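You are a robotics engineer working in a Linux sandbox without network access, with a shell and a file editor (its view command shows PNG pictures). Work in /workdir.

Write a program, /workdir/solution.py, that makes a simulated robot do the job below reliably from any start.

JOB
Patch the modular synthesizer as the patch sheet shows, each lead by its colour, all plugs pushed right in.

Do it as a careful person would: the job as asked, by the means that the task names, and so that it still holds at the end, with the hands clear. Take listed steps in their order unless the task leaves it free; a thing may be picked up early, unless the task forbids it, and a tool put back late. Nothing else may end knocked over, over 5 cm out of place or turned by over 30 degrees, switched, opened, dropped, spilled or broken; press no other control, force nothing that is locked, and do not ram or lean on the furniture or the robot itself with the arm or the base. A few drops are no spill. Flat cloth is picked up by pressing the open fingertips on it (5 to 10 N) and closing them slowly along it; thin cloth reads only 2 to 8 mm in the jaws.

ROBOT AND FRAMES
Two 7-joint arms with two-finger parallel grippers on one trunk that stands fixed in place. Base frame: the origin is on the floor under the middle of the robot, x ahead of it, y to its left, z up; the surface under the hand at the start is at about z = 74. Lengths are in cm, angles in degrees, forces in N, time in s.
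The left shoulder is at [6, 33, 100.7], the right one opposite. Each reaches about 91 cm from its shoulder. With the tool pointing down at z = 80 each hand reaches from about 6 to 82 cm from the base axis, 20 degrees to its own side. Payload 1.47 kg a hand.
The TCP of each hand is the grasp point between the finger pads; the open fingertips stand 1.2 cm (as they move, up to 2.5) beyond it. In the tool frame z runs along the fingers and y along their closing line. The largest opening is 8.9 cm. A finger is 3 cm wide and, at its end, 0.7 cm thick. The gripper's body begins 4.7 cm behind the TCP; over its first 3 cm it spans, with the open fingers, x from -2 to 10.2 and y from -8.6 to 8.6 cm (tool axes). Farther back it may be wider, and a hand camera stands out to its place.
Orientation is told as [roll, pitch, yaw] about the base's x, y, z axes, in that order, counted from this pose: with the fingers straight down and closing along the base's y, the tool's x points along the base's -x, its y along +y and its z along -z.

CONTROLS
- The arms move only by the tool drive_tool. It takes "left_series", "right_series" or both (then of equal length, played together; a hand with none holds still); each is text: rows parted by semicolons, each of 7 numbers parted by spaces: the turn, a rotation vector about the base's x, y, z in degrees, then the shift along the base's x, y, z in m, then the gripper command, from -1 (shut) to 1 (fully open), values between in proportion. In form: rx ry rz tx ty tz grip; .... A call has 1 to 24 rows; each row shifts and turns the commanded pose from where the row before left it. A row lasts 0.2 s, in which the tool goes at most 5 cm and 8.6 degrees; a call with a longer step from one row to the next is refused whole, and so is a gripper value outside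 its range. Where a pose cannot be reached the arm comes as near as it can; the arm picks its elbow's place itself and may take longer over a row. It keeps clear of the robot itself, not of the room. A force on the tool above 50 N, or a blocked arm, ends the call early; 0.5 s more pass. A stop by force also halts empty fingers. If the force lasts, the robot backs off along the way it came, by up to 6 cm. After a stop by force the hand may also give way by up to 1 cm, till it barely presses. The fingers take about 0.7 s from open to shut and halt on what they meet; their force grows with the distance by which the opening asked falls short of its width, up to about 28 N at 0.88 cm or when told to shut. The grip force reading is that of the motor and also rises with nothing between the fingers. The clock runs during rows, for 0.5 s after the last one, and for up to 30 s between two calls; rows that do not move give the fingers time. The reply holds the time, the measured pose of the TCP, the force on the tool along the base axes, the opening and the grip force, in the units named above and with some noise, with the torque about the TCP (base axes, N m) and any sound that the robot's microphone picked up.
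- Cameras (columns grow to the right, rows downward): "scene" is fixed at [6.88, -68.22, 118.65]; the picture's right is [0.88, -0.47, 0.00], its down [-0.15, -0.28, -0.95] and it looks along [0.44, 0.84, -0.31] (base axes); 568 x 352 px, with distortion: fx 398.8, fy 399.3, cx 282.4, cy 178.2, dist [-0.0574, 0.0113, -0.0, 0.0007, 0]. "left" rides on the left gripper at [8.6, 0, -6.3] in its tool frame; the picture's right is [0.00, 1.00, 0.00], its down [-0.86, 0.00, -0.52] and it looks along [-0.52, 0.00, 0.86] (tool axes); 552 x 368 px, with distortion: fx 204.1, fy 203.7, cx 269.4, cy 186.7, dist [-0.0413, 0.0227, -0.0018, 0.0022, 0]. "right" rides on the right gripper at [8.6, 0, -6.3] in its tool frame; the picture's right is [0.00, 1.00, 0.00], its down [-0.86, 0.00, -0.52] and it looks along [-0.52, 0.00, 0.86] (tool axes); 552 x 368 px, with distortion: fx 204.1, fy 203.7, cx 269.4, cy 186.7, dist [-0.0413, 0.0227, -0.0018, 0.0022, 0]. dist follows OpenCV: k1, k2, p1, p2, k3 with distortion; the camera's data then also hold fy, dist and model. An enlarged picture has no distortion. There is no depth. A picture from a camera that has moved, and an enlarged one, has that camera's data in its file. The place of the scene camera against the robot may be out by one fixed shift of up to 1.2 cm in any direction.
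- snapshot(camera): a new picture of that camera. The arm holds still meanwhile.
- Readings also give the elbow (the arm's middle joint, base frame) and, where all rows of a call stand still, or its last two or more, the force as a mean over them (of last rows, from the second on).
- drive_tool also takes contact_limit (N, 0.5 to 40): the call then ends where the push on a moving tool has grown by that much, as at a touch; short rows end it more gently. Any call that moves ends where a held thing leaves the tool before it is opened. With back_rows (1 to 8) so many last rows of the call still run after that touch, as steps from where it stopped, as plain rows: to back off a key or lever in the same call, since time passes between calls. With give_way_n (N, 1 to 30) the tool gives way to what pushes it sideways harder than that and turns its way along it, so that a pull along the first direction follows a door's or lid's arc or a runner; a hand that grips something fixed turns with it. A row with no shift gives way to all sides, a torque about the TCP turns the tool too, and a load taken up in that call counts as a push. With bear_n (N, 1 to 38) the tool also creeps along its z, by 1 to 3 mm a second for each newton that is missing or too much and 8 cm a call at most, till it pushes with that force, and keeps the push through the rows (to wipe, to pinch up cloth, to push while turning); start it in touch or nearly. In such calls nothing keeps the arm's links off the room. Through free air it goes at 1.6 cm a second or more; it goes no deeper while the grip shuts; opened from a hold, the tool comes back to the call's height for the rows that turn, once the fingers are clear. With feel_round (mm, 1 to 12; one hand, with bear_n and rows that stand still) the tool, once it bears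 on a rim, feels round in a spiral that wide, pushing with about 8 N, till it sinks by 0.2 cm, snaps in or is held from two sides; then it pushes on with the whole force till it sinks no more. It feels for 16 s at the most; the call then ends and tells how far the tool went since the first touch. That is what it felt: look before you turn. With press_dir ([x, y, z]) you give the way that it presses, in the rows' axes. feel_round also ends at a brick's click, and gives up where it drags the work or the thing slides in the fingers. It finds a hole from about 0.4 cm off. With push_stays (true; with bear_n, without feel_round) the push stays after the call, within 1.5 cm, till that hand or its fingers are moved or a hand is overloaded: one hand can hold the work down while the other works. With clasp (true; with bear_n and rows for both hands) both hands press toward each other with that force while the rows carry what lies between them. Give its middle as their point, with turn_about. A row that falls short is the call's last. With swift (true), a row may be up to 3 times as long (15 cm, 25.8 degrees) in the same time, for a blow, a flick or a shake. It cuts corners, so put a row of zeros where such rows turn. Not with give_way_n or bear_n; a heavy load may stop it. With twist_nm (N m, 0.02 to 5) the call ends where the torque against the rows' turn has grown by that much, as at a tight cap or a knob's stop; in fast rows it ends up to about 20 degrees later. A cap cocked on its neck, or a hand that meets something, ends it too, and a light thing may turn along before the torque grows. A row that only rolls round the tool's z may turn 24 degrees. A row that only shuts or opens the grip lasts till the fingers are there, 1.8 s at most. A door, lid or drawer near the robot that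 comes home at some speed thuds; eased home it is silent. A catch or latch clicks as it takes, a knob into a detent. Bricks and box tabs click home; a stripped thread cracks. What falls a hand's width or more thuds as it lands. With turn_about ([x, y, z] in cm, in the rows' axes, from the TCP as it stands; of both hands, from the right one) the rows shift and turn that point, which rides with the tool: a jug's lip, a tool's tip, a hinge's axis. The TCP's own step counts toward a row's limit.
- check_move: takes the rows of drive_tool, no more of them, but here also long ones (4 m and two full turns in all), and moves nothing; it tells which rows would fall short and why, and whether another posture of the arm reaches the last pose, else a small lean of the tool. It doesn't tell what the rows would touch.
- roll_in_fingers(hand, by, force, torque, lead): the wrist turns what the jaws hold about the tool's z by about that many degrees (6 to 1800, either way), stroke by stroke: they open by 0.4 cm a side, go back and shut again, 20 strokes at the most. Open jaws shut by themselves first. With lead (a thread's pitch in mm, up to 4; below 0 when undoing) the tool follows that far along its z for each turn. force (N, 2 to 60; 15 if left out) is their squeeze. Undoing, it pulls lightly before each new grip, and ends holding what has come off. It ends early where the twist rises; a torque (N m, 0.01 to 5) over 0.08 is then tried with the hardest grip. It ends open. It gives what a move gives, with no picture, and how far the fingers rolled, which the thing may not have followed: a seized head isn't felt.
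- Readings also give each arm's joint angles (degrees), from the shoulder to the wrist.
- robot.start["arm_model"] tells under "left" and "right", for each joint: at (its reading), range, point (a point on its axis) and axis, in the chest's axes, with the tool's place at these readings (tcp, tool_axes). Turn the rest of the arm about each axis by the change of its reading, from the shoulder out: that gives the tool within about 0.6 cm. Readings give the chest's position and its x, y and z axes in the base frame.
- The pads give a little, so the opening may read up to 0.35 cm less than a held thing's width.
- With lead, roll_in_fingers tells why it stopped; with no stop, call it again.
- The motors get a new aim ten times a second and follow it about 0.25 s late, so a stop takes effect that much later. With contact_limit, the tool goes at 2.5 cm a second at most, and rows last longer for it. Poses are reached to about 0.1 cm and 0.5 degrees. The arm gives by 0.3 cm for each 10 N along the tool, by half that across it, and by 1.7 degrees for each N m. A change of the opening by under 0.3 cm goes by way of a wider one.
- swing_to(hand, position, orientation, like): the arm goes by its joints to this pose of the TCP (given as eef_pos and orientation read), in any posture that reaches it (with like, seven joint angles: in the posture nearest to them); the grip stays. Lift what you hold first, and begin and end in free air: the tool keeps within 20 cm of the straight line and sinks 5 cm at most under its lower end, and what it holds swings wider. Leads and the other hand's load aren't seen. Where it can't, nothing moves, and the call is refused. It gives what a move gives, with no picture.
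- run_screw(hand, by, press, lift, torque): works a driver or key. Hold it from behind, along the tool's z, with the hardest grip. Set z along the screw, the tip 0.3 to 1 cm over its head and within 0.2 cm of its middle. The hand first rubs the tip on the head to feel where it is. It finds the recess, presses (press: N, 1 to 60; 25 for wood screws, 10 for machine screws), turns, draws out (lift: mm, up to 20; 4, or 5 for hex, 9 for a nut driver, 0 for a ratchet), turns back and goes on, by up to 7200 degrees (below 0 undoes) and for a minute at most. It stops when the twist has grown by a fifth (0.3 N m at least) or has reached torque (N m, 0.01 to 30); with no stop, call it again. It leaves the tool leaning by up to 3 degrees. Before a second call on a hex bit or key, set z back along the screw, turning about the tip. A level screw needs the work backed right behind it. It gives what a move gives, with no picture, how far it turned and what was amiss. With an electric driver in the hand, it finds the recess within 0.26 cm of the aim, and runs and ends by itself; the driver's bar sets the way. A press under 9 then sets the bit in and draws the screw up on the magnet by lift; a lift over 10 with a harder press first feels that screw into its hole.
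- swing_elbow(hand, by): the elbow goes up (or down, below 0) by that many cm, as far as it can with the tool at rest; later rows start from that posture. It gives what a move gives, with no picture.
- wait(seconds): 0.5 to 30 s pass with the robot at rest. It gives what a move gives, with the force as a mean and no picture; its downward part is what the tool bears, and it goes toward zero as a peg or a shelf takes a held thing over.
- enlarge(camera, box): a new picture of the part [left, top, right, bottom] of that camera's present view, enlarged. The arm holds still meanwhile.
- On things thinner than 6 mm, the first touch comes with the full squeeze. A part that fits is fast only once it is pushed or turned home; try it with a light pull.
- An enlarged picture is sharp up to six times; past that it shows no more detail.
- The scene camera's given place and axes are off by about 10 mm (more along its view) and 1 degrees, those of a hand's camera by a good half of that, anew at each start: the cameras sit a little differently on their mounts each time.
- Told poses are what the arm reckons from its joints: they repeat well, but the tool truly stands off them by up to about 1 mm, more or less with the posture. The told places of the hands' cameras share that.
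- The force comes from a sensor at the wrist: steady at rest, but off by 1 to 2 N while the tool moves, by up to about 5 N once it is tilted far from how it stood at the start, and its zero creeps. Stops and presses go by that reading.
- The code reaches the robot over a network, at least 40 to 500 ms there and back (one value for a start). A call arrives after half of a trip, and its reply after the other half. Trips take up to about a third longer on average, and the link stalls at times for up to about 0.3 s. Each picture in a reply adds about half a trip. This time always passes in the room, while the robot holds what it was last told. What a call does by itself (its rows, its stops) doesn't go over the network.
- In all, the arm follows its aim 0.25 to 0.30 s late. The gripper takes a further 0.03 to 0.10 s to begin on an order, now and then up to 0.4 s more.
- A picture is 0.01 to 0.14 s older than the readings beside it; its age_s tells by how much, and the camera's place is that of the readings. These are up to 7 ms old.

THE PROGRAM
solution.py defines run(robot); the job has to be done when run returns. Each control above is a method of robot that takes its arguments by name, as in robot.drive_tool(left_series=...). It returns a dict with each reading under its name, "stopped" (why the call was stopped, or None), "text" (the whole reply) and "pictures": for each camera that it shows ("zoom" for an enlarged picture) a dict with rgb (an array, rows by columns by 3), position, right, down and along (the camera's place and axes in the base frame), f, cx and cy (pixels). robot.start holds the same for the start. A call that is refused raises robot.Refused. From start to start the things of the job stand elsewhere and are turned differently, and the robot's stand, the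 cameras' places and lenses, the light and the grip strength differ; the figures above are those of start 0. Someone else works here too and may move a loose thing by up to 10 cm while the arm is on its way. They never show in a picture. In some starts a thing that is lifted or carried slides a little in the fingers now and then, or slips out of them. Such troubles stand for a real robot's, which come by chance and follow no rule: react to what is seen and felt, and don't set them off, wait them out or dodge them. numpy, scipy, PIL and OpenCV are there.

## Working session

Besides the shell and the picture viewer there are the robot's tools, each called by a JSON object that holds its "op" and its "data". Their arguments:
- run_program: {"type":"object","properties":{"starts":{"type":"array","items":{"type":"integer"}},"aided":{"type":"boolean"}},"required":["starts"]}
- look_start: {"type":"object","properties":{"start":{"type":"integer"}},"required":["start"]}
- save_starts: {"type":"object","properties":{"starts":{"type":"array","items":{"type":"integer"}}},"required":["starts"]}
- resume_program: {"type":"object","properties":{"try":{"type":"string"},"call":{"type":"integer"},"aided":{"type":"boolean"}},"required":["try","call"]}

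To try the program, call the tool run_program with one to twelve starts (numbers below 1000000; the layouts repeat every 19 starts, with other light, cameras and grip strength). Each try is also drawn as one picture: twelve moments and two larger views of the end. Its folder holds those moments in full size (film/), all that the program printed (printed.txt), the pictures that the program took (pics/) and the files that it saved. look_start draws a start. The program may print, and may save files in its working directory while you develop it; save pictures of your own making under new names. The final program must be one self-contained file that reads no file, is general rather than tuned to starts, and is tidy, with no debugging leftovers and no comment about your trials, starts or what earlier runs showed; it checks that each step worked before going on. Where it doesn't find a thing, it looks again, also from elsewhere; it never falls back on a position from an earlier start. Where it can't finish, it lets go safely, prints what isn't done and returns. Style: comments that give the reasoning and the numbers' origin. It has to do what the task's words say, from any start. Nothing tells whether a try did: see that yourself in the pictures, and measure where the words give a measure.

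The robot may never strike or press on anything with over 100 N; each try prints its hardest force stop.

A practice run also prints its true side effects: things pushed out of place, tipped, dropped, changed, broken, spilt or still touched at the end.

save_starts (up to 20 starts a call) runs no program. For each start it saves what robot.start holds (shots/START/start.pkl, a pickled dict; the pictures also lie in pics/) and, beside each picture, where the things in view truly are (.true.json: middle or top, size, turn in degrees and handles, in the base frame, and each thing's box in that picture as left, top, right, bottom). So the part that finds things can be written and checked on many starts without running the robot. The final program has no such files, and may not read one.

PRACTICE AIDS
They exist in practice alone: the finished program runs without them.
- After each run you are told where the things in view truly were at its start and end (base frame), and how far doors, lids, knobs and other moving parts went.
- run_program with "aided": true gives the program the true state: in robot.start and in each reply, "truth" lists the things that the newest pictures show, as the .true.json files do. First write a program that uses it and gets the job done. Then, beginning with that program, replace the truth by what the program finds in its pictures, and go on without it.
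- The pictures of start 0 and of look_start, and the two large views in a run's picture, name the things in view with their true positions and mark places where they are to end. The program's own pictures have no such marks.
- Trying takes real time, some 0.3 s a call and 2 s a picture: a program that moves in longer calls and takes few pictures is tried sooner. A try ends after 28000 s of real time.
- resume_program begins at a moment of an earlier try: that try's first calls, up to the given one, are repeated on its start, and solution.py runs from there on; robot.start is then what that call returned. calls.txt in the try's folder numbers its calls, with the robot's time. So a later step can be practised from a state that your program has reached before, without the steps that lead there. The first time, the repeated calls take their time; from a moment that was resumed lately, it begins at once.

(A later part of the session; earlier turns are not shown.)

```bash
cd /workdir; cat src/p4_plugs.py src/p6_holds.py
```

```text
# ---------------------------------------------------------------------------- plugs

MIDDLE = (PIN + SHOULDER) / 2


class Plug:
    """A plug by the middle of its body and the way its pin points."""

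    def __init__(self, middle, yaw, dip, score=1.0):
        self.middle, self.yaw, self.dip, self.score = np.array(middle, float), wrapped(yaw), dip, score
        self.axis = direction(yaw, dip)
        self.tip = self.middle + MIDDLE * self.axis


def resting_height(dip):
    """How high the middle is when the plug lies on the table, on its body or its pin."""
    sine, cosine = np.sin(np.radians(dip)), np.cos(np.radians(dip))
    return TABLE + np.maximum(BODY_R * cosine + (MIDDLE - PIN) * np.abs(sine), 0.175 + MIDDLE * sine)


def plug_outline():
    """Points of a plug's silhouette, as rows of: distance behind the tip, offset to the side,
    offset along the rim that bulges forward, and the outward normal (side, forward)."""
    rows = []
    for sign in (-1, 1):
        rows += [(d, sign * BODY_R, 0, sign, 0) for d in np.linspace(PIN + 0.2, SHOULDER - 0.2, 7)]
        rows += [(d, sign * np.interp(d, [SHOULDER, TAIL], [NECK_R, TAIL_R]), 0, sign, 0)
                 for d in np.linspace(SHOULDER + 0.35, TAIL - 0.1, 4)]
        rows += [(TAIL + d, sign * CABLE_R, 0, sign, 0) for d in (0.3, 0.6)]
        for angle in np.radians([8, 24, 40]):
            s, c = np.sin(angle), np.cos(angle)
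            rows.append((PIN, sign * 0.5 * s, 0.5 * c, sign * 0.4 * s, c))
        rows.append((SHOULDER - 0.05, sign * 0.47, -0.25, sign * 0.6, -0.8))
    return np.array(rows, float)


OUTLINE = plug_outline()


def outline_scores(view, image, middles, axes, margin):
    """For each pose, how much more `image` holds just inside the silhouette than just outside."""
    sight = unit(middles - view.eye)
    side = unit(np.cross(axes, sight))
    forward, rim = np.cross(sight, side), np.cross(side, axes)
    rim *= np.sign((rim * forward).sum(1))[:, None]
    behind, aside, bulge, normal_side, normal_forward = (c[:, None] for c in OUTLINE.T)
    on_axis = middles[:, None] + (MIDDLE - behind) * axes[:, None]
    points = on_axis + aside * side[:, None] + bulge * rim[:, None]
    normal = normal_side * side[:, None] + normal_forward * forward[:, None]
    depth = np.minimum(margin, np.where(bulge == 0, np.abs(aside), margin))
    return (view.resample(image, points - depth * normal)
            - view.resample(image, points + margin * normal)).mean(1)


def climb(score, x, spread, rounds=12):
    """Cross-entropy search for the peak of score(rows) near x: (place, height)."""
    random, covariance = np.random.default_rng(0), np.diag(np.square(spread, dtype=float))
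    for _ in range(rounds):
        rows = random.multivariate_normal(x, covariance, 300, check_valid="ignore")
        best = rows[np.argsort(score(rows))[-30:]]
        covariance = 0.3 * covariance + (best - x).T @ (best - x) / len(best) * 0.7
        x = best.mean(0)
    return x, score(x[None])[0]


def find_plugs(view, colour, panel, seated=()):
    """The loose plugs of a colour in one view, best first, taken to lie flat on the table."""
    image = tint(view.rgb, colour)
    for jack in seated:         # plugs in their jacks would pass for plugs farther off
        ends = view.project(panel.at(JACKS[jack], 0, np.array([0, TAIL - PIN])))
        width = 1.5 * view.f / np.linalg.norm(panel.at(JACKS[jack]) - view.eye)
        cv2.line(image, *map(tuple, np.clip(ends, -999, 9999).astype(int).tolist()), 0, int(width) + 1)
    x, y = np.meshgrid(np.arange(12, panel.origin[0] + 14, 0.2), np.arange(-55, 66, 0.2))
    grid = np.stack([x, y, np.full(x.shape, TABLE + BODY_R)], -1)
    thick = cv2.GaussianBlur(view.resample(image, grid), (0, 0), 1.8)     # fades a bare cable
    thick[(np.abs(panel.local(grid)[..., 0]) < CASE_HALF + 0.3) & (panel.out(grid) < CASE_FRONT)] = 0
    thick[cv2.GaussianBlur(thick, (0, 0), 7) > 0.5] = 0                  # too wide for a plug

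    def score(rows):
        middles = np.c_[rows[:, :2], np.full(len(rows), TABLE + BODY_R)]
        return outline_scores(view, image, middles, direction(rows[:, 2]), 0.25)

    plugs = []
    for _ in range(8):
        peak = np.unravel_index(thick.argmax(), thick.shape)
        if thick[peak] < 0.35:
            break
        thick[np.linalg.norm(grid - grid[peak], axis=-1) < 1.5] = 0
        tries = np.array([[*(grid[peak] + d * direction(yaw))[:2], yaw]
                          for yaw in range(0, 360, 8) for d in np.arange(-1.2, 1.3, 0.3)])
        row, height = climb(score, tries[score(tries).argmax()], [0.3, 0.3, 6], 6)
        plugs.append(Plug([*row[:2], TABLE + BODY_R], row[2], 0.0, height))
    kept = []
    for plug in sorted(plugs, key=lambda p: -p.score):
        # The same plug is found again reversed or shifted along its axis.
        distinct = all(np.linalg.norm(plug.middle - p.middle) > 3.2
                       or np.linalg.norm(np.cross(plug.middle - p.middle, p.axis)) > 0.9 for p in kept)
        if plug.score > 0.45 and distinct:
            kept.append(plug)
    return kept


def fit_plug(views, colour, plug):
    """A plug's full pose from close views, which need not show it resting on the table."""
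    images = [cv2.GaussianBlur(tint(view.rgb, colour), (0, 0), 1.5) for view in views]

    def score(rows, margin):
        over = rows[:, 2] - resting_height(rows[:, 4])
        seen = [outline_scores(view, image, rows[:, :3], direction(rows[:, 3], rows[:, 4]), margin)
                for view, image in zip(views, images)]
        return np.mean(seen, 0) - 0.5 * np.maximum(-over - 0.15, 0)

    row = np.r_[plug.middle, plug.yaw, plug.dip]
    row, _ = climb(lambda rows: score(rows, 0.3), row, [0.6, 0.6, 0.6, 7, 10])
    row, height = climb(lambda rows: score(rows, 0.08), row, [0.15, 0.15, 0.1, 2, 4])
    return Plug(row[:3], row[3], row[4], height)


def stick_out(view, colour, panel, jack):
    """How far a plug stands out from its home in a jack, or None if it is not in it."""
    rows = np.array([(n, s) for n in np.arange(-0.3, PIN, 0.04) for s in np.linspace(-0.1, 0.1, 5)])
    scores = outline_scores(view, cv2.GaussianBlur(tint(view.rgb, colour), (0, 0), 1.0),
                            panel.at(JACKS[jack] + rows[:, 1], 0, MIDDLE - PIN + rows[:, 0]),
                            np.tile(-panel.normal, (len(rows), 1)), 0.12)
    return rows[scores.argmax(), 0] if scores.max() > 0.35 else None


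def plug_frame(yaw, dip):
    """Axes of a plug as columns: forward, to its left, up."""
    return np.stack([direction(yaw, dip), direction(yaw + 90), direction(yaw, dip - 90)], -1)


def arcs(*rows):
    """Mirrored points on rings round a plug: (distance behind the tip, radius, angle from its top)."""
    return np.array([(d, r, sign * a) for d, r, angles in rows for a in angles for sign in (-1, 1)], float)


# What the hand's camera sees of a held plug's silhouette, from behind and between the pads.
REAR_ARCS = arcs((TAIL, TAIL_R, (95, 110, 125, 135)), (4.9, 0.32, (100,)), (4.6, 0.38, (120,)),
                 (SHOULDER, BODY_R, (110, 120, 130)))
FRONT_ARC = arcs((PIN, 0.5, (5, 15, 25, 35, 45)))


def fit_held(view, colour, plug, along=0.3):
    """A plug between the pads, where it was expected as `plug`, give or take `along` lengthwise.
    Its rear shows its colour; its front lies in the hand's shadow and needs a light ground."""
    rgb = cv2.GaussianBlur(view.rgb.astype(np.float32), (0, 0), 1.2)
    rear, front = tint(rgb, colour) * np.sqrt(rgb.max(2)), -np.log(rgb.min(2) + 10)
    rear /= np.percentile(rear, 99.5) + 1e-6
    spread = np.array([along, 0.15, 0.3, 1.0, 6.0])       # forward, left, up, yaw, dip

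    def placed(rows):
        return (plug.middle + rows[:, :3] @ plug_frame(plug.yaw, plug.dip).T,
                plug.yaw + rows[:, 3], plug.dip + rows[:, 4])

    def contrast(image, points, rows, margin):
        middles, yaw, dip = placed(rows)
        behind, radius, angle = points[:, 0], points[:, 1], np.radians(points[:, 2])
        inner, outer = (view.resample(image, middles[:, None] + np.c_[
            MIDDLE - behind, r * np.sin(angle), r * np.cos(angle)] @ plug_frame(yaw, dip).transpose(0, 2, 1))
            for r in (radius - margin, radius + margin))
        return np.minimum(inner - outer, 0.8).mean(1)

    def score(rows, margin):
        return (contrast(rear, REAR_ARCS, rows, margin) + contrast(front, FRONT_ARC, rows, margin)
                - 0.02 * ((rows / spread) ** 2).sum(1))

    row, _ = climb(lambda rows: score(rows, 0.14), np.zeros(5), spread)
    row, _ = climb(lambda rows: score(rows, 0.05), row, spread / 3)
    seen = min(contrast(image, points, row[None], 0.08)[0] for image, points in ((rear, REAR_ARCS), (front, FRONT_ARC)))
    return Plug(*(value[0] for value in placed(row[None])), seen)


# ---------------------------------------------------------------------------- holds and routes

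# The plug is pinched near the fingertips' rear corner with the hand leaning back by the
# panel's tilt. So the hand stands upright at the jack, clear of the knobs, and the camera
# sights along the plug. With the corner this far behind the tip, the pads cover the end of
# the plug's body and their front corner stays just short of the panel.
HEEL_BEHIND_TIP = 4.25
READY_OPENING = 2.3         # 0.6 to spare on each side of a plug
LOOSE_OPENING = 1.9         # lets go of a plug, and still fits between its neighbours
HOVER = 9.0                 # the close look at a plug is taken from over the cables
SIGHTING = (4.0, 3.5)       # (u, n) of the tip: the ground behind the plug's front is bare panel
LIGHT_JACKS = (0, 4, 5, 9, 10)      # those of the light modules, without a dark label
SAFE_Z = CASE_TOP + 8.0     # a swing may sink by 5, and the fingertips reach 2.5 lower
CARRY_HEIGHT = 9.5          # a seated plug's cable arches 8.5 over the table
LANE = 9.0                  # how far in front of the jacks a plug is carried along


class Hold:
    """How the hand sits on a plug: its pose in the frame at the plug's tip."""

    def __init__(self, position, axes):
        self.position, self.axes = position, axes

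    @staticmethod
    def planned(lean=TILT, turned_round=False, heel=HEEL_BEHIND_TIP):
        """Turned round, the camera is in front. That keeps the wrist far from its stop,
        but the camera would hit the panel before the plug is in."""
        axes = attitude(0, lean)
        position = np.array([-heel, 0, -BODY_R]) - axes @ HEEL
        return Hold(position, axes * [-1, -1, 1] if turned_round else axes)

    @staticmethod
    def measured(plug, pose):
        frame = plug_frame(plug.yaw, plug.dip)
        return Hold(frame.T @ (pose[0] - plug.tip), frame.T @ pose[1])

    def pose(self, tip, yaw, dip=0.0):
        """The tool's pose that puts the plug there."""
        frame = plug_frame(yaw, dip)
        return tip + frame @ self.position, frame @ self.axes

    def plug(self, pose):
        """Where the plug is when the tool has that pose."""
        frame = pose[1] @ self.axes.T
        axis = frame[:, 0]
        return Plug(pose[0] - frame @ self.position - MIDDLE * axis, heading(axis),
                    -np.degrees(np.arcsin(axis[2])))


def raised(pose):
    return np.r_[pose[0][:2], max(pose[0][2], SAFE_Z)], pose[1]


def backed(pose, by):
    return pose[0] - by * pose[1][:, 2], pose[1]


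def viewpoint(point, distance, yaw, lean, off_axis=18.0):
    """A pose whose camera has the point well clear of the fingers, which begin 39 degrees
    off the tool's axis."""
    axes = attitude(yaw, lean)
    sight = axes @ [-np.sin(np.radians(off_axis)), 0, np.cos(np.radians(off_axis))]
    return point - distance * sight - axes @ CAMERA, axes


def pick_route(room, hold, plug):
    """A look from the roomier side, a look from straight over the grasp, and the grasp."""
    grasp = hold.pose(plug.tip, plug.yaw, plug.dip)
    position, axes = backed(grasp, HOVER)
    sides = [(position + 6.5 * direction(plug.yaw + side) + 3 * UP, axes) for side in (-90, 90)]
    aside = max(sides, key=lambda pose: min(room.hand_clearance([pose]), 3.0)
                - 0.01 * np.linalg.norm(pose[0] - room.panel.over_table(0, 14)))
    return [aside, (position, axes), grasp]


def carry_route(panel, hold, plug, s, yaw, dip):
    """Up and back, into the lane that clears the case, and along it to `s`."""
    lifted = plug.tip - 3 * direction(plug.yaw)
    start, out = panel.local(np.r_[lifted[:2], JACK_Z])[0], panel.out(lifted)
    return [hold.pose(panel.over_table(start, out, 7.0), plug.yaw, plug.dip),
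            hold.pose(panel.over_table(start, max(out, LANE), CARRY_HEIGHT), plug.yaw, (plug.dip + dip) / 2),
            hold.pose(panel.over_table(s, LANE, CARRY_HEIGHT), yaw, dip)]


def at_jack(panel, hold, jack, u, n, aside=0.0):
    """The pose with the plug square to the panel and its tip `u` over a jack, `n` in front of it."""
    return hold.pose(panel.at(JACKS[jack] + aside, u, n), panel.yaw, TILT)
```

```bash
cd /workdir; cat src/p5_arm.py
```

```text
# ---------------------------------------------------------------------------- arms

# Corners of the hand with nearly shut fingers, in its tool frame: fingertips, linkage,
# body, the box on its back, and the camera.
HAND_CORNERS = np.array([(x, side * y, z) for side in (-1, 1) for x, y, z in (
    (1.5, 1.9, 2.5), (-1.5, 1.9, 2.5), (1.9, 5.9, -4.0), (-1.9, 5.9, -4.0), (-2.6, 4.0, -4.7),
    (-3.75, 5.2, -7.7), (3.75, 5.2, -7.7), (-6.3, 3.0, -8.7), (-6.3, 3.0, -13.2),
    (10.2, 2.5, -4.7), (10.2, 2.5, -9.0))])
HAND_HULLS = [ConvexHull(HAND_CORNERS[part]).equations       # the fingers, and all behind them
              for part in (HAND_CORNERS[:, 2] >= -4.0, HAND_CORNERS[:, 2] <= -4.0)]
# Balls that cover the arm's links, from pictures of it: a joint's pivot, and how far to go
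# from there along which joints' axes. The elbow's housing stands 13 cm out to one side.
LINKS = ((1, {1: 8.5}), (1, {1: 8, 2: 13}), (1, {2: 20}), (3, {}), (3, {3: -7.5}), (5, {3: -7, 4: -23}),
         (5, {4: -22}), (5, {4: -11, 5: -2}), (5, {5: -4}), (5, {}), (6, {6: -11}))
LINK_RADIUS = 5.5
ELBOW_PLAY = 2.0        # the controller places the elbow itself, a few degrees off the model
ELBOW_RANGE = (35.0, 176.0)       # from nearly stretched to folded
FASTEST_JOINT = 26.0    # degrees for one step of a path
ROLL_STOP = 173.0       # the last joint's stop is at 175
WRIST_ROLLS = np.isin(range(7), (4, 6))
POSTURE_LIMITS = np.array([150, 80, 115, 180, ROLL_STOP, 180, ROLL_STOP])     # elbow up
PARKED = np.array([-12, -45, 12, 122, 9, 102, -120.0])    # drawn in, the elbow clear of the wall
AMPLE = 3.0             # a margin of so many cm needs no improving; 2 degrees count as 1 cm


class Room:
    """What the arms must keep off: the table, the synthesizer with the plugs that are
    in it (`seated`, colours by jack), the sheet and the left wall."""

    def __init__(self, panel, wall):
        self.panel, self.wall, self.seated = panel, wall, {}

    def clearance(self, points):
        s, u, n = np.moveaxis(self.panel.local(points), -1, 0)
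        out, z, beside = self.panel.out(points), points[..., 2], np.abs(s) - CASE_HALF
        case = np.max([beside, n - 0.3, out - CASE_FRONT, z - CASE_TOP], 0)
        knobs = np.max([beside, n - KNOB_HEIGHT, np.abs(u - KNOB_U) - KNOB_RADIUS], 0)
        # The sheet's riser stands square to the table behind the case, up to 8 cm to either side.
        front = self.panel.over_table(np.sign(self.panel.yaw) * CASE_HALF, -CASE_BACK)[0] - 3
        front = front + np.tan(np.radians(SHEET_TILT)) * np.maximum(z - CASE_TOP, 0)
        sheet = np.maximum(np.abs(points[..., 1] - self.panel.origin[1]) - 31, front - points[..., 0])
        return np.min([case, knobs, sheet, self.wall - points[..., 1]], 0)

    def hand_clearance(self, poses):
        """The least gap of the hand along a path; only its fingertips may reach the table."""
        positions, axes = (np.array(part) for part in zip(*in_steps(poses)))
        corners = positions[:, None] + HAND_CORNERS @ axes.transpose(0, 2, 1)
        heights = corners[..., 2] - TABLE + 0.8 * (HAND_CORNERS[:, 2] > 0)
        # The case's slanted edges and the plugs could poke in between the hand's corners.
        spikes = [self.panel.at(s * CASE_HALF, np.arange(-4.5, 11, 1.5), 0.3) for s in (-1, 1)]
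        spikes += [self.panel.at(JACKS[jack], 0, np.arange(1.0, TAIL - PIN, 0.9)) for jack in self.seated]
        local = (np.concatenate(spikes) - positions[:, None]) @ axes
        poke = min((local @ hull[:, :3].T + hull[:, 3]).max(-1).min() for hull in HAND_HULLS) - TAIL_R
        return min(self.clearance(corners).min(), heights.min(), poke)


def in_steps(poses, length=3.0, angle=8.0):
    """The straight path through the poses (position, axes), cut into short steps."""
    steps = [poses[0]]
    for (a, a_axes), (b, b_axes) in zip(poses, poses[1:]):
        rotation = turn_between(a_axes, b_axes)
        count = int(max(np.linalg.norm(b - a) / length, np.linalg.norm(rotation) / angle)) + 1
        steps += [(a + (b - a) * k / count, turn(rotation * k / count) @ a_axes) for k in range(1, count + 1)]
    return steps


class Kinematics:
    """An arm's model, for many postures at once. The last joint works close to its stop when
    the camera trails the fingers, and at the stop the controller swings the elbow out by
    itself. So each task starts from a posture that is known to carry through all of it."""

    def __init__(self, start, side):
        model = {key: np.array(value, float) for key, value in start["arm_model"][side].items()}
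        chest, axes = np.array(start["chest position"]), np.array(start["chest axes"])
        pivots, hinges = chest + model["point"] @ axes, unit(model["axis"]) @ axes
        self.at, (self.low, self.high) = model["at"], model["range"].T
        self.shoulder, self.sense = pivots[0], np.sign(hinges[0, 2])
        self.tool, self.lines, self.twists = np.eye(4), np.zeros((7, 4, 2)), np.zeros((7, 4, 4))
        self.tool[:3] = np.c_[(model["tool_axes"] @ axes).T, chest + model["tcp"] @ axes]
        self.lines[:, :3], self.lines[:, 3, 0] = np.stack([pivots, hinges], -1), 1
        self.twists[:, :3, :3] = np.cross(np.eye(3), hinges[:, None])
        self.twists[:, :3, 3] = np.cross(pivots, hinges)

    def chain(self, joints):
        """The tool's position and axes, and a point and the axis of each joint."""
        angles = np.radians(joints - self.at)[..., None, None]
        frames = np.eye(4) + np.sin(angles) * self.twists + (1 - np.cos(angles)) * (self.twists @ self.twists)
        for k in range(1, 7):
            frames[:, k] = frames[:, k - 1] @ frames[:, k]
        tool, lines = frames[:, 6] @ self.tool, frames @ self.lines
        return tool[:, :3, 3], tool[:, :3, :3], lines[..., :3, 0], lines[..., :3, 1]

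    def pose(self, joints):
        position, axes = self.chain(joints[None])[:2]
        return position[0], axes[0]

    def approach(self, joints, pose, rounds, stop=np.inf):
        """Reach a pose by the least turning of the joints, as the controller does; where the
        last joint is at `stop`, the others make up for it. Returns the joints and the miss."""
        def turning(jacobian):
            normal = jacobian.transpose(0, 2, 1) @ jacobian + 0.3 * np.eye(6)
            return np.degrees(jacobian @ np.linalg.solve(normal, error[..., None]))[..., 0]

        for _ in range(rounds):
            position, axes, pivots, hinges = self.chain(joints)
            error = np.c_[pose[0] - position,       # a radian counts as much as 30 cm
                          30 * Rotation.from_matrix(pose[1] @ axes.transpose(0, 2, 1)).as_rotvec()]
            jacobian = np.concatenate([np.cross(hinges, position[:, None] - pivots), 30 * hinges], 2)
            step = turning(jacobian)
            stopped = (np.abs(joints + step) > np.maximum(stop, np.abs(joints))) & WRIST_ROLLS
            if stopped.any():
                jacobian[stopped] = 0
                step = turning(jacobian)
            joints = joints + step / np.maximum(np.abs(step).max(1, keepdims=True) / 20, 1)
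        return joints, np.linalg.norm(error, axis=1)

    def postures(self, pose):
        """Distinct postures for a pose, with the elbow on either side and the wrist bent either way."""
        azimuth = heading(pose[0] - self.shoulder) * self.sense
        seeds = np.array([[azimuth + swivel, lift, -0.8 * swivel, 110, *wrist, 0]
                          for swivel in range(-90, 91, 15) for lift in (-35, 25)
                          for wrist in ((-50, 60), (50, 60), (-130, -60), (130, -60))], float)
        for rounds in (6, 14):
            seeds[:, 6] = 0         # any roll will do: it is wrapped into its range afterwards
            axes = self.chain(seeds)[1]
            seeds[:, 6] = -self.sense * np.degrees(np.arctan2(axes[..., 1] @ pose[1][:, 0], axes[..., 0] @ pose[1][:, 0]))
            seeds, miss = self.approach(seeds, pose, rounds)
        found = wrapped(seeds[miss < 0.1])
        found = found[(np.abs(found) < POSTURE_LIMITS).all(1)]
        return found[np.unique(np.round(found / 15), axis=0, return_index=True)[1]]

    def links(self, joints):
        """Centres of balls of LINK_RADIUS that cover the arm; the first four are the hand."""
        position, axes, pivots, hinges = self.chain(joints)
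        balls = [position + axes @ point for point in ([0, 0, -2], [0, 0, -8], [6, 0, -7], [0, 0, -15])]
        balls += [pivots[:, pivot] + self.sense * sum(cm * hinges[:, k] for k, cm in offsets.items())
                  for pivot, offsets in LINKS]
        return np.stack(balls, 1)

    def margins(self, joints, room, other, with_hand=False):
        """How far each posture is from a joint's stop, the room and the other arm's balls."""
        angles = np.c_[np.minimum(joints - self.low, self.high - joints)[:, ~WRIST_ROLLS],
                       joints[:, 3] - ELBOW_RANGE[0], ELBOW_RANGE[1] - joints[:, 3]]
        balls = self.links(joints)
        apart = cdist(balls.reshape(-1, 3), other).reshape(len(joints), -1).min(1) - 2 * LINK_RADIUS - 3
        balls = balls[:, 0 if with_hand else 4:]
        # 7 cm over the table, the links pass over whatever else lies on it.
        gaps = np.minimum(room.clearance(balls) - ELBOW_PLAY, balls[..., 2] - TABLE - 7).min(1) - LINK_RADIUS
        return np.min([angles.min(1) / 2, gaps, apart, np.full(len(joints), AMPLE)], 0)

    def follow(self, joints, poses, room, other):
        """The least margin of each posture while the tool runs through the poses."""
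        least, alive = np.full(len(joints), AMPLE), np.arange(len(joints))
        for pose in in_steps(poses):
            if len(alive):
                moved, miss = self.approach(joints, pose, 3, ROLL_STOP)
                # Near a singular posture a small step takes a large turn of some joint.
                haste = np.minimum((FASTEST_JOINT - np.abs(moved - joints).max(1)) / 2, 1 + np.abs(moved[:, 5]) / 8)
                margin = np.where(miss < 0.5, np.minimum(self.margins(moved, room, other), haste), -99)
                least[alive] = np.minimum(least[alive], margin)
                joints, alive = moved[margin > -2], alive[margin > -2]
        return least

    def plan(self, poses, room, other):
        """Postures in which to begin the poses, and the margin of each."""
        found = self.postures(poses[0])
        return found, self.follow(found, poses, room, other)

    def swing_way(self, start, end, room, other):
        """Postures to swing through by the joints, straight or by a detour; None if no way is
        clear. Where an end is tight, the way need only be no tighter."""
        def clear(a, b):
            steps = a + (b - a) * np.linspace(0, 1, 14)[:, None, None]
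            margins = self.margins(steps.reshape(-1, 7), room, other, with_hand=True).reshape(14, -1)
            return margins.min(0) > np.min([margins[0], margins[-1], np.ones(margins.shape[1])], 0) - 0.15

        if clear(start[None], end[None])[0]:
            return [end]
        random = np.random.default_rng(0)
        vias = start + (end - start) * random.random((500, 7)) + random.normal(0, 20, (500, 7))
        vias[::2, :4] = PARKED[:4] + random.normal(0, 20, (250, 4))
        vias = vias[(np.abs(vias) < POSTURE_LIMITS).all(1)]
        vias = vias[self.margins(vias, room, other, with_hand=True) > 1.5]
        vias = vias[np.argsort(np.linalg.norm(vias - start, axis=1) + np.linalg.norm(vias - end, axis=1))]
        first, last = (clear(a[None], vias) for a in (start, end)) if len(vias) else ([], [])
        if np.any(first & last):
            return [vias[first & last][0], end]
        for via in vias[first][:12] if np.any(last) else ():
            onward = clear(via[None], vias[last])
            if onward.any():
                return [via, vias[last][onward][0], end]
        return None


class Trouble(Exception):
    """A step did not work. The job lets go, looks again and tries anew."""


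class Hand:
    """One arm's readings and motions."""

    def __init__(self, robot, side, readings):
        self.robot, self.side, self.readings = robot, side, readings
        self.outward = 1 if side == "left" else -1
        self.model = Kinematics(robot.start, side)
        self.mount, self.calibrated, self.grip, self.snapped = np.zeros(6), False, 1.0, False
        self.first_picture, self.first_pose = robot.start["pictures"][side], self.pose

    def reading(self, name):
        return np.array(self.readings[f"{self.side}_{name}"], float)

    @property
    def pose(self):
        orientation = Rotation.from_euler("xyz", self.reading("orientation"), degrees=True)
        return self.reading("eef_pos"), orientation.as_matrix() @ FINGERS_DOWN

    @property
    def joints(self):
        return self.reading("joint angles")

    @property
    def holds_plug(self):
        """The shut fingers read a plug's body, not its neck, a cable or two things."""
        return self.grip < -0.9 and 0.9 < self.reading("opening") < 1.25

    def call(self, control, **arguments):
        try:
            reply = getattr(self.robot, control)(**arguments)
        except self.robot.Refused as refusal:
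            raise Trouble(f"{control} was refused: {refusal}") from refusal
        self.readings.update(reply)
        self.snapped |= any("heard" in line and "snap" in line for line in reply["text"].splitlines())
        return reply

    def drive(self, rows, **options):
        """Run rows of (turn, shift in cm). Returns whether a touch ended them."""
        for first in range(0, len(rows), 24):
            series = ";".join(" ".join(f"{v:.6f}" for v in (*rotation, *(shift / 100), self.grip))
                              for rotation, shift in rows[first:first + 24])
            stopped = self.call("drive_tool", **{f"{self.side}_series": series}, **options).get("stopped")
            if stopped and "contact_limit" in options and "as was asked" in stopped:
                return True
            if stopped:
                raise Trouble(stopped)
        return False

    def move(self, *poses, step=4.0, **options):
        """Go through the poses in straight lines, `step` cm a row."""
        steps = in_steps([self.pose, *poses], step, min(2.5 * step, 7.0) + 0.5)
        touched = self.drive([(turn_between(a[1], b[1]), b[0] - a[0]) for a, b in zip(steps, steps[1:])],
                             **options)
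        if "contact_limit" not in options and np.linalg.norm(self.pose[0] - poses[-1][0]) > 1.5:
            raise Trouble("the arm fell short")
        return touched

    def shift(self, by, **options):
        position, axes = self.pose
        return self.move((position + by, axes), **options)

    def open_to(self, opening):
        self.grip = 2 * opening / FULL_OPENING - 1
        self.drive([(np.zeros(3), np.zeros(3))])

    def swing(self, joints, pose=None):
        """Go straight by the joints. In parts of 60 degrees the tool strays by less than
        swing_to allows, so the arm takes the way that was checked."""
        count = int(np.abs(joints - self.joints)[:6].max() / 60) + 1
        for k, like in enumerate(np.linspace(self.joints, joints, count + 1)[1:], 1):
            position, axes = pose if pose and k == count else self.model.pose(like)
            orientation = Rotation.from_matrix(axes @ FINGERS_DOWN).as_euler("xyz", degrees=True)
            reply = self.call("swing_to", hand=self.side, position=position.tolist(),
                              orientation=orientation.tolist(), like=like.tolist())
            if reply.get("stopped"):
                raise Trouble(reply["stopped"])

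    def look(self, point=None, zoom=1.0):
        """A view from this hand's camera, enlarged about the point if one is given."""
        if point is None:
            return View(self.call("snapshot", camera=self.side)["pictures"][self.side], self.mount)
        # Where the point would have been in the first picture, had it ridden with the hand.
        (position, axes), (first_position, first_axes) = self.pose, self.first_pose
        point = first_position + first_axes @ axes.T @ (point - position)
        box = zoom_box(View(self.first_picture, self.mount), point, zoom)
        return View(self.call("enlarge", camera=self.side, box=box)["pictures"]["zoom"], self.mount)


def zoom_box(view, point, zoom):
    size = np.array(view.rgb.shape[1::-1], float)
    half = size / zoom / 2
    middle = np.clip(view.project(point), half, size - half)
    return np.r_[middle - half, middle + half].round().astype(int).tolist()
```

```bash
cd /workdir; cat src/p7_job.py
```

```text
# ---------------------------------------------------------------------------- the job

# Going in, a jack's spring resists with up to 9 N and then snaps into the pin's groove.
# From about 17 N on, the plug slides in the fingers.
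RIM_PUSH, HOME_PUSH = 7.0, 14.0
AIMS = ((0, 0), (0, 0), (0, 0.25), (0, -0.25), (0.25, 0), (-0.25, 0))    # a jack takes a pin 0.15 off
HOME = 0.25             # a plug seen to stick out by less is right in; the measure is good to 0.1
ATTEMPTS = 8            # for each lead in each round


class Job:
    def __init__(self, robot):
        self.robot, self.readings = robot, dict(robot.start)
        self.hands = [Hand(robot, side, self.readings) for side in ("left", "right")]
        self.room = self.active = None      # the active hand is the one that isn't parked
        self.patch, self.last_seen = {}, {}
        self.way_back = []                  # while a plug is held: back to where it lay
        self.setbacks = Counter()           # by hand, since the last plug went in

    @property
    def panel(self):
        return self.room.panel

    @property
    def seated(self):
        return self.room.seated

    # ---- getting about

    def other_arm(self, hand):
        """The balls of the other arm, as it is or as it will be once it has made room."""
        other = self.hands[hand is self.hands[0]]
        return other.model.links((PARKED if other is self.active else other.joints)[None])[0]

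    def margin(self, hand, route):
        """How comfortably a hand could run through a route, from its best posture."""
        if self.room.hand_clearance(route) < 0.2:
            return -99.0
        return hand.model.plan([raised(route[0])] + route, self.room, self.other_arm(hand))[1].max(initial=-99.0)

    def margin_now(self, hand, route):
        """The same from the posture that it has."""
        if self.room.hand_clearance(route) < 0:
            return -99.0
        return hand.model.follow(hand.joints[None], [hand.pose] + route, self.room, self.other_arm(hand))[0]

    def swing(self, hand, joints, pose=None):
        """Swing the empty hand to a posture, if there is a clear way."""
        way = hand.model.swing_way(hand.joints, joints, self.room, self.other_arm(hand))
        for via in way or ():
            hand.swing(via, pose if via is way[-1] else None)
        note("swung", n=len(way or ()), aim=joints, off=hand.joints - joints)  #DBG
        return way is not None

    def travel(self, hand, route):
        """Bring the empty hand to the route's first pose, in a posture that lasts through it."""
        if self.active not in (None, hand):
            self.park(self.active)
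        self.active, over = hand, [raised(hand.pose), raised(route[0])]
        postures, margins = hand.model.plan(over[1:] + route, self.room, self.other_arm(hand))
        direct = self.margin_now(hand, over + route)
        note("travel", side=hand.side, margin=margins.max(initial=-99.0), direct=direct, joints=hand.joints)  #DBG
        if (direct > max(margins.max(initial=0) - 0.7, 0) and (np.abs(hand.joints) < POSTURE_LIMITS + 3).all()
                and self.room.hand_clearance(over) > 2):
            return hand.move(*over, route[0])
        hand.move(over[0])
        # Of equally clear postures, the one that leaves the joints nearest to their middles.
        merits = margins - np.abs(postures - PARKED)[:, :6].sum(1) / 150
        for k in np.argsort(-merits)[:8]:
            if margins[k] > 0 and self.swing(hand, postures[k], over[1]):
                return hand.move(route[0])
        raise Trouble("no posture of the arm is clear")

    def park(self, hand):
        self.active = hand
        hand.move(raised(hand.pose))
        if not self.swing(hand, PARKED):
            raise Trouble(f"the {hand.side} arm finds no clear way back")
        self.active = None

    def view_from_above(self, point):
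        """Bring a calibrated camera 30 cm over a point. Returns the hand, or None."""
        for hand in sorted(self.hands, key=lambda h: -h.outward * point[1] - 12 * (h is self.active)):
            azimuth = heading(point - hand.model.shoulder)
            for yaw in (self.panel.yaw, azimuth + 25 * hand.outward, azimuth - 25 * hand.outward):
                pose = viewpoint(point, 30.0, yaw, 0.0)
                if self.margin(hand, [pose]) > 1:
                    self.calibrate(hand)
                    self.travel(hand, [pose])
                    return hand
        return None

    # ---- finding things

    def look_round(self):
        """The panel, the wall and the leads, roughly, from where the hands are."""
        views = [hand.look() for hand in self.hands]
        found = [search_panel(view) for view in views]
        found = [fit_panel(view, board) for view, (score, board) in zip(views, found) if score > 0.5]
        found = [board for board in found if board is not None]
        if not found:
            raise Trouble("the synthesizer is not in view")
        panel = Board(np.r_[np.mean([b.origin[:2] for b in found], 0), JACK_Z],
                      np.mean([b.yaw for b in found]), TILT)
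        # An unseen wall is taken to be as near as the left arm leaves room for.
        self.room = Room(panel, (find_wall(views[0], panel) or 48.0) - 1.0)
        self.wall_picture = views[0].picture
        for colour in COLOURS:
            plugs = [plug for view in views for plug in find_plugs(view, colour, panel)]
            if plugs:
                self.last_seen[colour] = max(plugs, key=lambda plug: plug.score).middle

    def read_patch(self):
        wide = View(self.robot.start["pictures"]["scene"])
        middle = self.panel.over_table(0, -26, SHEET_Z - 5 - TABLE)
        reply = self.hands[0].call("enlarge", camera="scene", box=zoom_box(wide, middle, 2.3))
        view = View(reply["pictures"]["zoom"])
        score, sheet = search_sheet(view, self.panel)
        self.patch = read_sheet(view, sheet) if score > 0.55 else None
        note("sheet", score=score, patch=self.patch)  #DBG
        if not self.patch:
            raise Trouble("the patch sheet is not legible")

    def calibrate(self, hand):
        """Find how the hand's camera really sits; it may be more than 1 cm off."""
        if hand.calibrated:
            return
        pictures = []
        for yaw, lean in ((0, 5), (45, 20), (10, 38), (-30, 20), (25, 0)):
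            target = self.panel.at(-3 * hand.outward, 3.0)
            pose = viewpoint(target, 24.0, self.panel.yaw + yaw * hand.outward, lean)
            if len(pictures) < 4 and self.margin(hand, [pose]) > 0.5:
                self.travel(hand, [pose])
                pictures.append(hand.look(target, 1.7).picture)
        fitted = fit_mount(pictures, self.panel)
        if fitted is None:
            raise Trouble("the panel was not seen well enough")
        hand.mount, self.room.panel = fitted
        hand.calibrated = True
        if hand is self.hands[0]:
            wall = find_wall(View(self.wall_picture, hand.mount), self.panel)
            self.room.wall = wall or self.room.wall
        note("calibrated", side=hand.side, n=len(pictures), mount=hand.mount, origin=self.panel.origin, yaw=self.panel.yaw, wall=self.room.wall)  #DBG

    def track_panel(self, view):
        """Make sure that the synthesizer is where it was; follow it if it has been moved."""
        board = fit_panel(view, self.panel)
        if board is None:
            score, board = search_panel(view)
            board = fit_panel(view, board) if score > 0.5 else None
        if board is not None and np.abs(mark_points(board) - mark_points(self.panel)).max() > 1.0:
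            note("panel moved", origin=board.origin, yaw=board.yaw)  #DBG
            self.room.panel = Board(np.r_[board.origin[:2], JACK_Z], board.yaw, TILT)

    def survey(self, colour, wanted):
        """The loose plugs of a colour, and the points of the table that other leads cover."""
        places = [self.panel.over_table(s, out) for out in (10, 22) for s in (-10, 10, -30, 30)]
        if colour in self.last_seen:
            known = self.last_seen[colour]
            places = [known] + sorted(places, key=lambda place: np.linalg.norm(place - known))
        for place in places:
            hand = self.view_from_above(place)
            if hand is None:
                continue
            view = hand.look()
            self.track_panel(view)
            plugs = find_plugs(view, colour, self.panel, self.seated)
            plugs = [plug for plug in plugs if plug.score > plugs[0].score - 0.2][:wanted]
            note("survey", view=view, colour=colour, plugs=plugs, panel=self.panel, seated=dict(self.seated))  #DBG
            if plugs:
                self.last_seen[colour] = np.mean([plug.middle for plug in plugs], 0)
                grid = np.stack(np.meshgrid(np.arange(15, 70, 0.25), np.arange(-45, 55, 0.25), TABLE + 0.3), -1)[:, :, 0]
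                others = np.max([tint(view.rgb, c) for c in COLOURS if c != colour], 0)
                covered = (view.resample(others, grid) > 0.4) & (self.room.clearance(grid) > 0)
                return plugs, grid[covered]
        raise Trouble(f"no loose {colour} plug is in view")

    # ---- taking a plug up and laying it down

    def sighting_jack(self, colour, jack):
        """The nearest jack in front of which a held plug stands out from its ground."""
        return min((j for j in LIGHT_JACKS if self.seated.get(j) != colour), key=lambda j: abs(j - jack))

    def jack_route(self, hold, colour, plug, jack):
        column = self.sighting_jack(colour, jack)
        return (carry_route(self.panel, hold, plug, JACKS[column], self.panel.yaw, TILT)
                + [at_jack(self.panel, hold, column, *SIGHTING), at_jack(self.panel, hold, jack, 2.5, 2.5),
                   at_jack(self.panel, hold, jack, 0.0, 0.0)])

    def spot_route(self, hold, plug, spot):
        return (carry_route(self.panel, hold, plug, self.panel.local(spot.tip)[0], spot.yaw, spot.dip)
                + [hold.pose(spot.tip + height * UP, spot.yaw, spot.dip) for height in (4.0, 0.6)])

    def look_closely(self, hand, hold, colour, plug, onward):
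        """Measure a plug from over its grasp, in a posture that lasts through onward(hold, plug)."""
        for _ in range(2):
            route = pick_route(self.room, hold, plug)
            self.travel(hand, route + onward(hold, plug))
            views = [hand.look(plug.middle, 3.0)]
            hand.move(route[1])
            views.append(hand.look(plug.middle, 3.5))
            rough = plug  #DBG
            plug = fit_plug(views, colour, plug)
            note("fit", views=views, colour=colour, rough=rough, plug=plug)  #DBG
            if plug.score < 0.35:
                raise Trouble(f"the {colour} plug is no longer there")
            if abs(plug.dip) < 4 and plug.middle[2] < TABLE + BODY_R + 0.2:
                plug = Plug(np.r_[plug.middle[:2], TABLE + BODY_R], plug.yaw, 0.0)
            if self.margin_now(hand, pick_route(self.room, hold, plug)[1:] + onward(hold, plug)) > -0.5:
                return plug
        raise Trouble(f"the {colour} plug does not lie as it seemed")

    def pick(self, hand, hold, colour, plug, onward):
        """Take a plug and return how it is held."""
        self.calibrate(hand)
        plug = self.look_closely(hand, hold, colour, plug, onward)
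        grasp, flat = hold.pose(plug.tip, plug.yaw, plug.dip), plug.dip == 0
        over = grasp[0] + 0.6 * UP, grasp[1]
        hand.move(backed(over, HOVER - 1), backed(over, 3.0))
        if hand.move(over, step=0.5, contact_limit=4.0):
            raise Trouble("the fingers came down on something")
        touched = hand.move((grasp[0] - 0.3 * flat * UP, grasp[1]), step=0.12, contact_limit=2.0)
        sunk = grasp[0][2] - hand.pose[0][2]  #DBG
        hand.open_to(0.0)
        note("grasp", touched=touched, sunk=sunk, flat=flat, opening=hand.reading("opening"), off=hand.pose[0] - grasp[0], q=hand.joints)  #DBG
        if not hand.holds_plug:
            raise Trouble(f"the fingers did not close on the {colour} plug alone")
        self.way_back = [(hand.pose[0] + 0.6 * UP, hand.pose[1])]
        # The pads centre the plug; a flat one lies on the table that they have just felt.
        held = Hold.measured(plug, hand.pose)
        position = hold.position + (held.position - hold.position) * [1, 0, not (flat and touched)]
        return Hold(position, turn([0, turn_between(hold.axes, held.axes)[1], 0]) @ hold.axes)

    def lay_down(self, hand, route):
        hand.move(*route, step=2.0)
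        hand.shift(-0.9 * UP, step=0.15, contact_limit=2.0)
        self.let_go(hand)

    def let_go(self, hand):
        self.way_back = []
        hand.open_to(LOOSE_OPENING)
        hand.move(backed(hand.pose, 5.0), step=2.0)
        hand.grip = 2 * READY_OPENING / FULL_OPENING - 1

    def hand_for(self, colour, plug, jack, least):
        """The hand that can best take this plug to this jack, or None."""
        hold = Hold.planned()
        route = pick_route(self.room, hold, plug) + self.jack_route(hold, colour, plug, jack)
        merits = {hand: min(margin, 2.5) + 0.5 * (hand is self.active) - self.setbacks[hand]
                  for hand in self.hands if (margin := self.margin(hand, route)) > least}
        return max(merits, key=merits.get, default=None)

    def free_spots(self, colour, plug, covered):
        """Places in front of the panel to lay a plug, the roomiest and nearest first."""
        spots = [Plug(self.panel.over_table(s, out + MIDDLE, BODY_R), self.panel.yaw + yaw, 0.0)
                 for s in range(-30, 31, 3) for out in (6, 9, 12) for yaw in (-30, -10, 10, 30)]
        for jack in (j for j, c in self.seated.items() if c == colour):      # within the cable's reach
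            spots = [spot for spot in spots if 4 < abs(self.panel.local(spot.tip)[0] - JACKS[jack]) < 14]

        def merit(spot):
            along = np.clip((covered - spot.middle) @ spot.axis, -3.0, 2.0)
            gaps = np.linalg.norm(covered - spot.middle - along[:, None] * spot.axis, axis=1)
            return (10 * min(gaps.min(initial=9), 4.0) - 0.5 * np.linalg.norm(spot.middle - plug.middle)
                    - 0.1 * abs(wrapped(spot.yaw - plug.yaw)))

        return sorted(spots, key=merit, reverse=True)

    def re_lay(self, colour, plug, jack, covered):
        """Lay a plug that no hand can take to its jack where one can."""
        holds = [Hold.planned(lean, turned_round, 3.5) for lean in (TILT, 0.0) for turned_round in (True, False)]
        grips = [(hand, hold) for hold in holds for hand in self.hands
                 if self.margin(hand, pick_route(self.room, hold, plug)) > 0.5]
        for spot in self.free_spots(colour, plug, covered)[:60] if grips else ():
            # The cable may turn the plug back a little once it is let go.
            sprung = Plug(spot.middle, spot.yaw + np.clip(wrapped(plug.yaw - spot.yaw), -10, 10), 0.0)
            for hand, hold in grips if self.hand_for(colour, sprung, jack, 1.5) else ():
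                if self.margin(hand, pick_route(self.room, hold, plug) + self.spot_route(hold, plug, spot)) > 0.5:
                    note("re-lay", side=hand.side, spot=spot, hold=holds.index(hold))  #DBG
                    held = self.pick(hand, hold, colour, plug, lambda h, p: self.spot_route(h, p, spot))
                    self.last_seen[colour] = spot.middle
                    self.lay_down(hand, self.spot_route(held, held.plug(hand.pose), spot))
                    return True
        return False

    # ---- plugging in

    def sight(self, hand, hold, colour, jack):
        """Measure the plug in the fingers and its jack with the same camera: (hold, panel)."""
        hand.move(at_jack(self.panel, hold, self.sighting_jack(colour, jack), *SIGHTING), step=1.5)
        if not hand.holds_plug:
            raise Trouble(f"the {colour} plug has slid out of the pads")
        expected = hold.plug(hand.pose)
        view = hand.look(expected.middle, 5.0)
        plug = fit_held(view, colour, expected)
        note("in hand", view=view, colour=colour, expected=expected, plug=plug, d=(plug.tip - expected.tip) @ plug_frame(expected.yaw, expected.dip), pose=hand.pose, opening=hand.reading("opening"))  #DBG
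        if plug.score > 0.15:
            hold = Hold.measured(plug, hand.pose)
        hand.move(at_jack(self.panel, hold, jack, 2.5, 2.5), at_jack(self.panel, hold, jack, 0.0, 1.5), step=1.5)
        view = hand.look(self.panel.at(JACKS[jack]), 1.5)
        seen = fit_panel(view, self.panel, (0.7, 0.35, 0.2))
        note("stand-off", view=view, panel=self.panel, seen=seen, jack=jack, d=None if seen is None else self.panel.local(seen.at(JACKS[jack])) - [JACKS[jack], 0, 0])  #DBG
        if seen is None:
            raise Trouble("the panel is not where it was")
        return hold, Board(self.panel.origin + seen.at(JACKS[jack]) - self.panel.at(JACKS[jack]), self.panel.yaw, TILT)

    def press(self, hand, hold, panel):
        """Push along the jack's axis in short steps and yield sideways, or the pin would jam.
        Returns how deep it got."""
        zero = hand.reading("wrist_force")
        trace = []  #DBG
        for _ in range(16):
            force = panel.axes @ (hand.reading("wrist_force") - zero)
            depth = -panel.local(hold.plug(hand.pose).tip)[2]
            trace.append("%.2f:%.0f,%.0f,%.0f" % (depth, *force))  #DBG
            if force[2] > (HOME_PUSH if depth > 0.4 else RIM_PUSH):
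                break
            hand.drive([(np.zeros(3), np.r_[0.015 * force[:2], -0.25] @ panel.axes)])
        # The arm springs by 1 cm for 30 N: take the load off, without pulling.
        hand.drive([(np.zeros(3), force[2] / 30 * panel.normal)])
        note("press", trace=" ".join(trace), snapped=hand.snapped, rest=panel.axes @ (hand.reading("wrist_force") - zero))  #DBG
        return depth

    def push_home(self, hand, hold, panel, jack, sticks_out):
        """Grip a plug that its jack already bears, fully and well back, and push it right home."""
        hand.move(at_jack(panel, hold, jack, -0.3, sticks_out + 0.6 - PIN), step=1.0)
        hand.open_to(0.0)
        if hand.holds_plug:
            self.press(hand, hold, panel)
        self.let_go(hand)

    def insert(self, hand, hold, colour, jack):
        """Carry the held plug to its jack and push it home."""
        route = self.jack_route(hold, colour, hold.plug(hand.pose), jack)
        self.last_seen[colour] = (self.last_seen[colour] + self.panel.over_table(JACKS[jack], 8)) / 2
        hand.move(*route[:3], step=2.0)
        self.way_back = route[2::-1] + self.way_back
        for attempt, (aside, u) in enumerate(AIMS):
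            if attempt < 2:         # a miss may have shifted the plug in the fingers
                hold, panel = self.sight(hand, hold, colour, jack)
            hand.move(at_jack(panel, hold, jack, u, 0.5, aside), step=0.6)
            hand.snapped = False
            depth = self.press(hand, hold, panel)
            if hand.snapped or depth > 0.9:
                self.seated[jack], self.way_back = colour, []
                self.setbacks.clear()
                hand.open_to(LOOSE_OPENING)
                return self.push_home(hand, hold, panel, jack, PIN - depth)
            hand.move(at_jack(panel, hold, jack, u, 1.0, aside), at_jack(panel, hold, jack, 2.5, 2.5), step=0.7)
        raise Trouble(f"the {colour} plug does not find its jack")

    def plug_one(self, colour, free):
        """Put one more plug of this lead in, or lay it so that it can be."""
        plugs, covered = self.survey(colour, len(free))

        def merit(choice):
            # The other plug stays lying flat and in the open if this one moves away from it.
            plug, jack = choice
            s, others = self.panel.local(plug.tip)[0], [self.panel.local(p.tip)[0] for p in plugs if p is not plug]
            away = np.sign(s - others[0]) * (JACKS[jack] - others[0]) if others else 0
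            return min(away, 10) - 0.1 * abs(JACKS[jack] - s)

        choices = sorted(((plug, jack) for plug in plugs for jack in free), key=merit,
                         reverse=sum(self.setbacks.values()) % 4 < 2)      # two failures: try the other
        for plug, jack in choices:
            hand = self.hand_for(colour, plug, jack, 0.3)
            if hand:
                note("choice", side=hand.side, colour=colour, jack=jack, plug=plug, merit=merit((plug, jack)))  #DBG
                hold = self.pick(hand, Hold.planned(), colour, plug, lambda h, p: self.jack_route(h, colour, p, jack))
                return self.insert(hand, hold, colour, jack)
        if not any(self.re_lay(colour, plug, jack, covered) for plug, jack in choices):
            raise Trouble(f"the {colour} plug lies where no hand can take it")

    def recover(self):
        """After a setback: put a held plug back, open the fingers and get clear."""
        hand = self.active
        if hand is None:
            return
        self.setbacks[hand] += 1
        if self.way_back and hand.holds_plug:
            self.lay_down(hand, self.way_back)
        elif hand.grip < -0.9:
            self.let_go(hand)
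        else:
            hand.move(backed(hand.pose, 5.0), step=2.0)

    def inspect(self):
        """Look at every plug that has been put in. Those that are no longer in their jacks are
        struck off; returns how far each of the others sticks out."""
        found = {}
        for half in (range(0, 6), range(6, 12)):
            point = self.panel.at(JACKS[half].mean(), 0, 2)
            hand = self.view_from_above(point)
            view = hand and hand.look(point, 2.3)
            seen = view and fit_panel(view, self.panel, (0.7, 0.35, 0.2))
            if not seen:
                raise Trouble("the plugs could not be inspected")
            found.update({j: stick_out(view, self.seated[j], seen, j) for j in half if j in self.seated})
            note("final", view=view, panel=self.panel, found=found)  #DBG
        self.room.seated = {jack: self.seated[jack] for jack in found if found[jack] is not None}
        return {jack: found[jack] for jack in self.seated}

    def run(self):
        self.look_round()
        self.read_patch()
        for hand in self.hands:
            hand.open_to(READY_OPENING)
            self.park(hand)
        for colour, jacks in self.patch.items():
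            for _ in range(ATTEMPTS):
                free = [jack for jack in jacks if jack not in self.seated]
                if not free:
                    break
                try:
                    self.plug_one(colour, free)
                except Trouble as trouble:
                    print(f"{colour}: {trouble}")
                    self.recover()
        found = self.inspect()
        print("in:", len(found), "worst %.2f" % max(found.values()))  #DBG
        self.park(self.active)


def run(robot):
    Job(robot).run()
```

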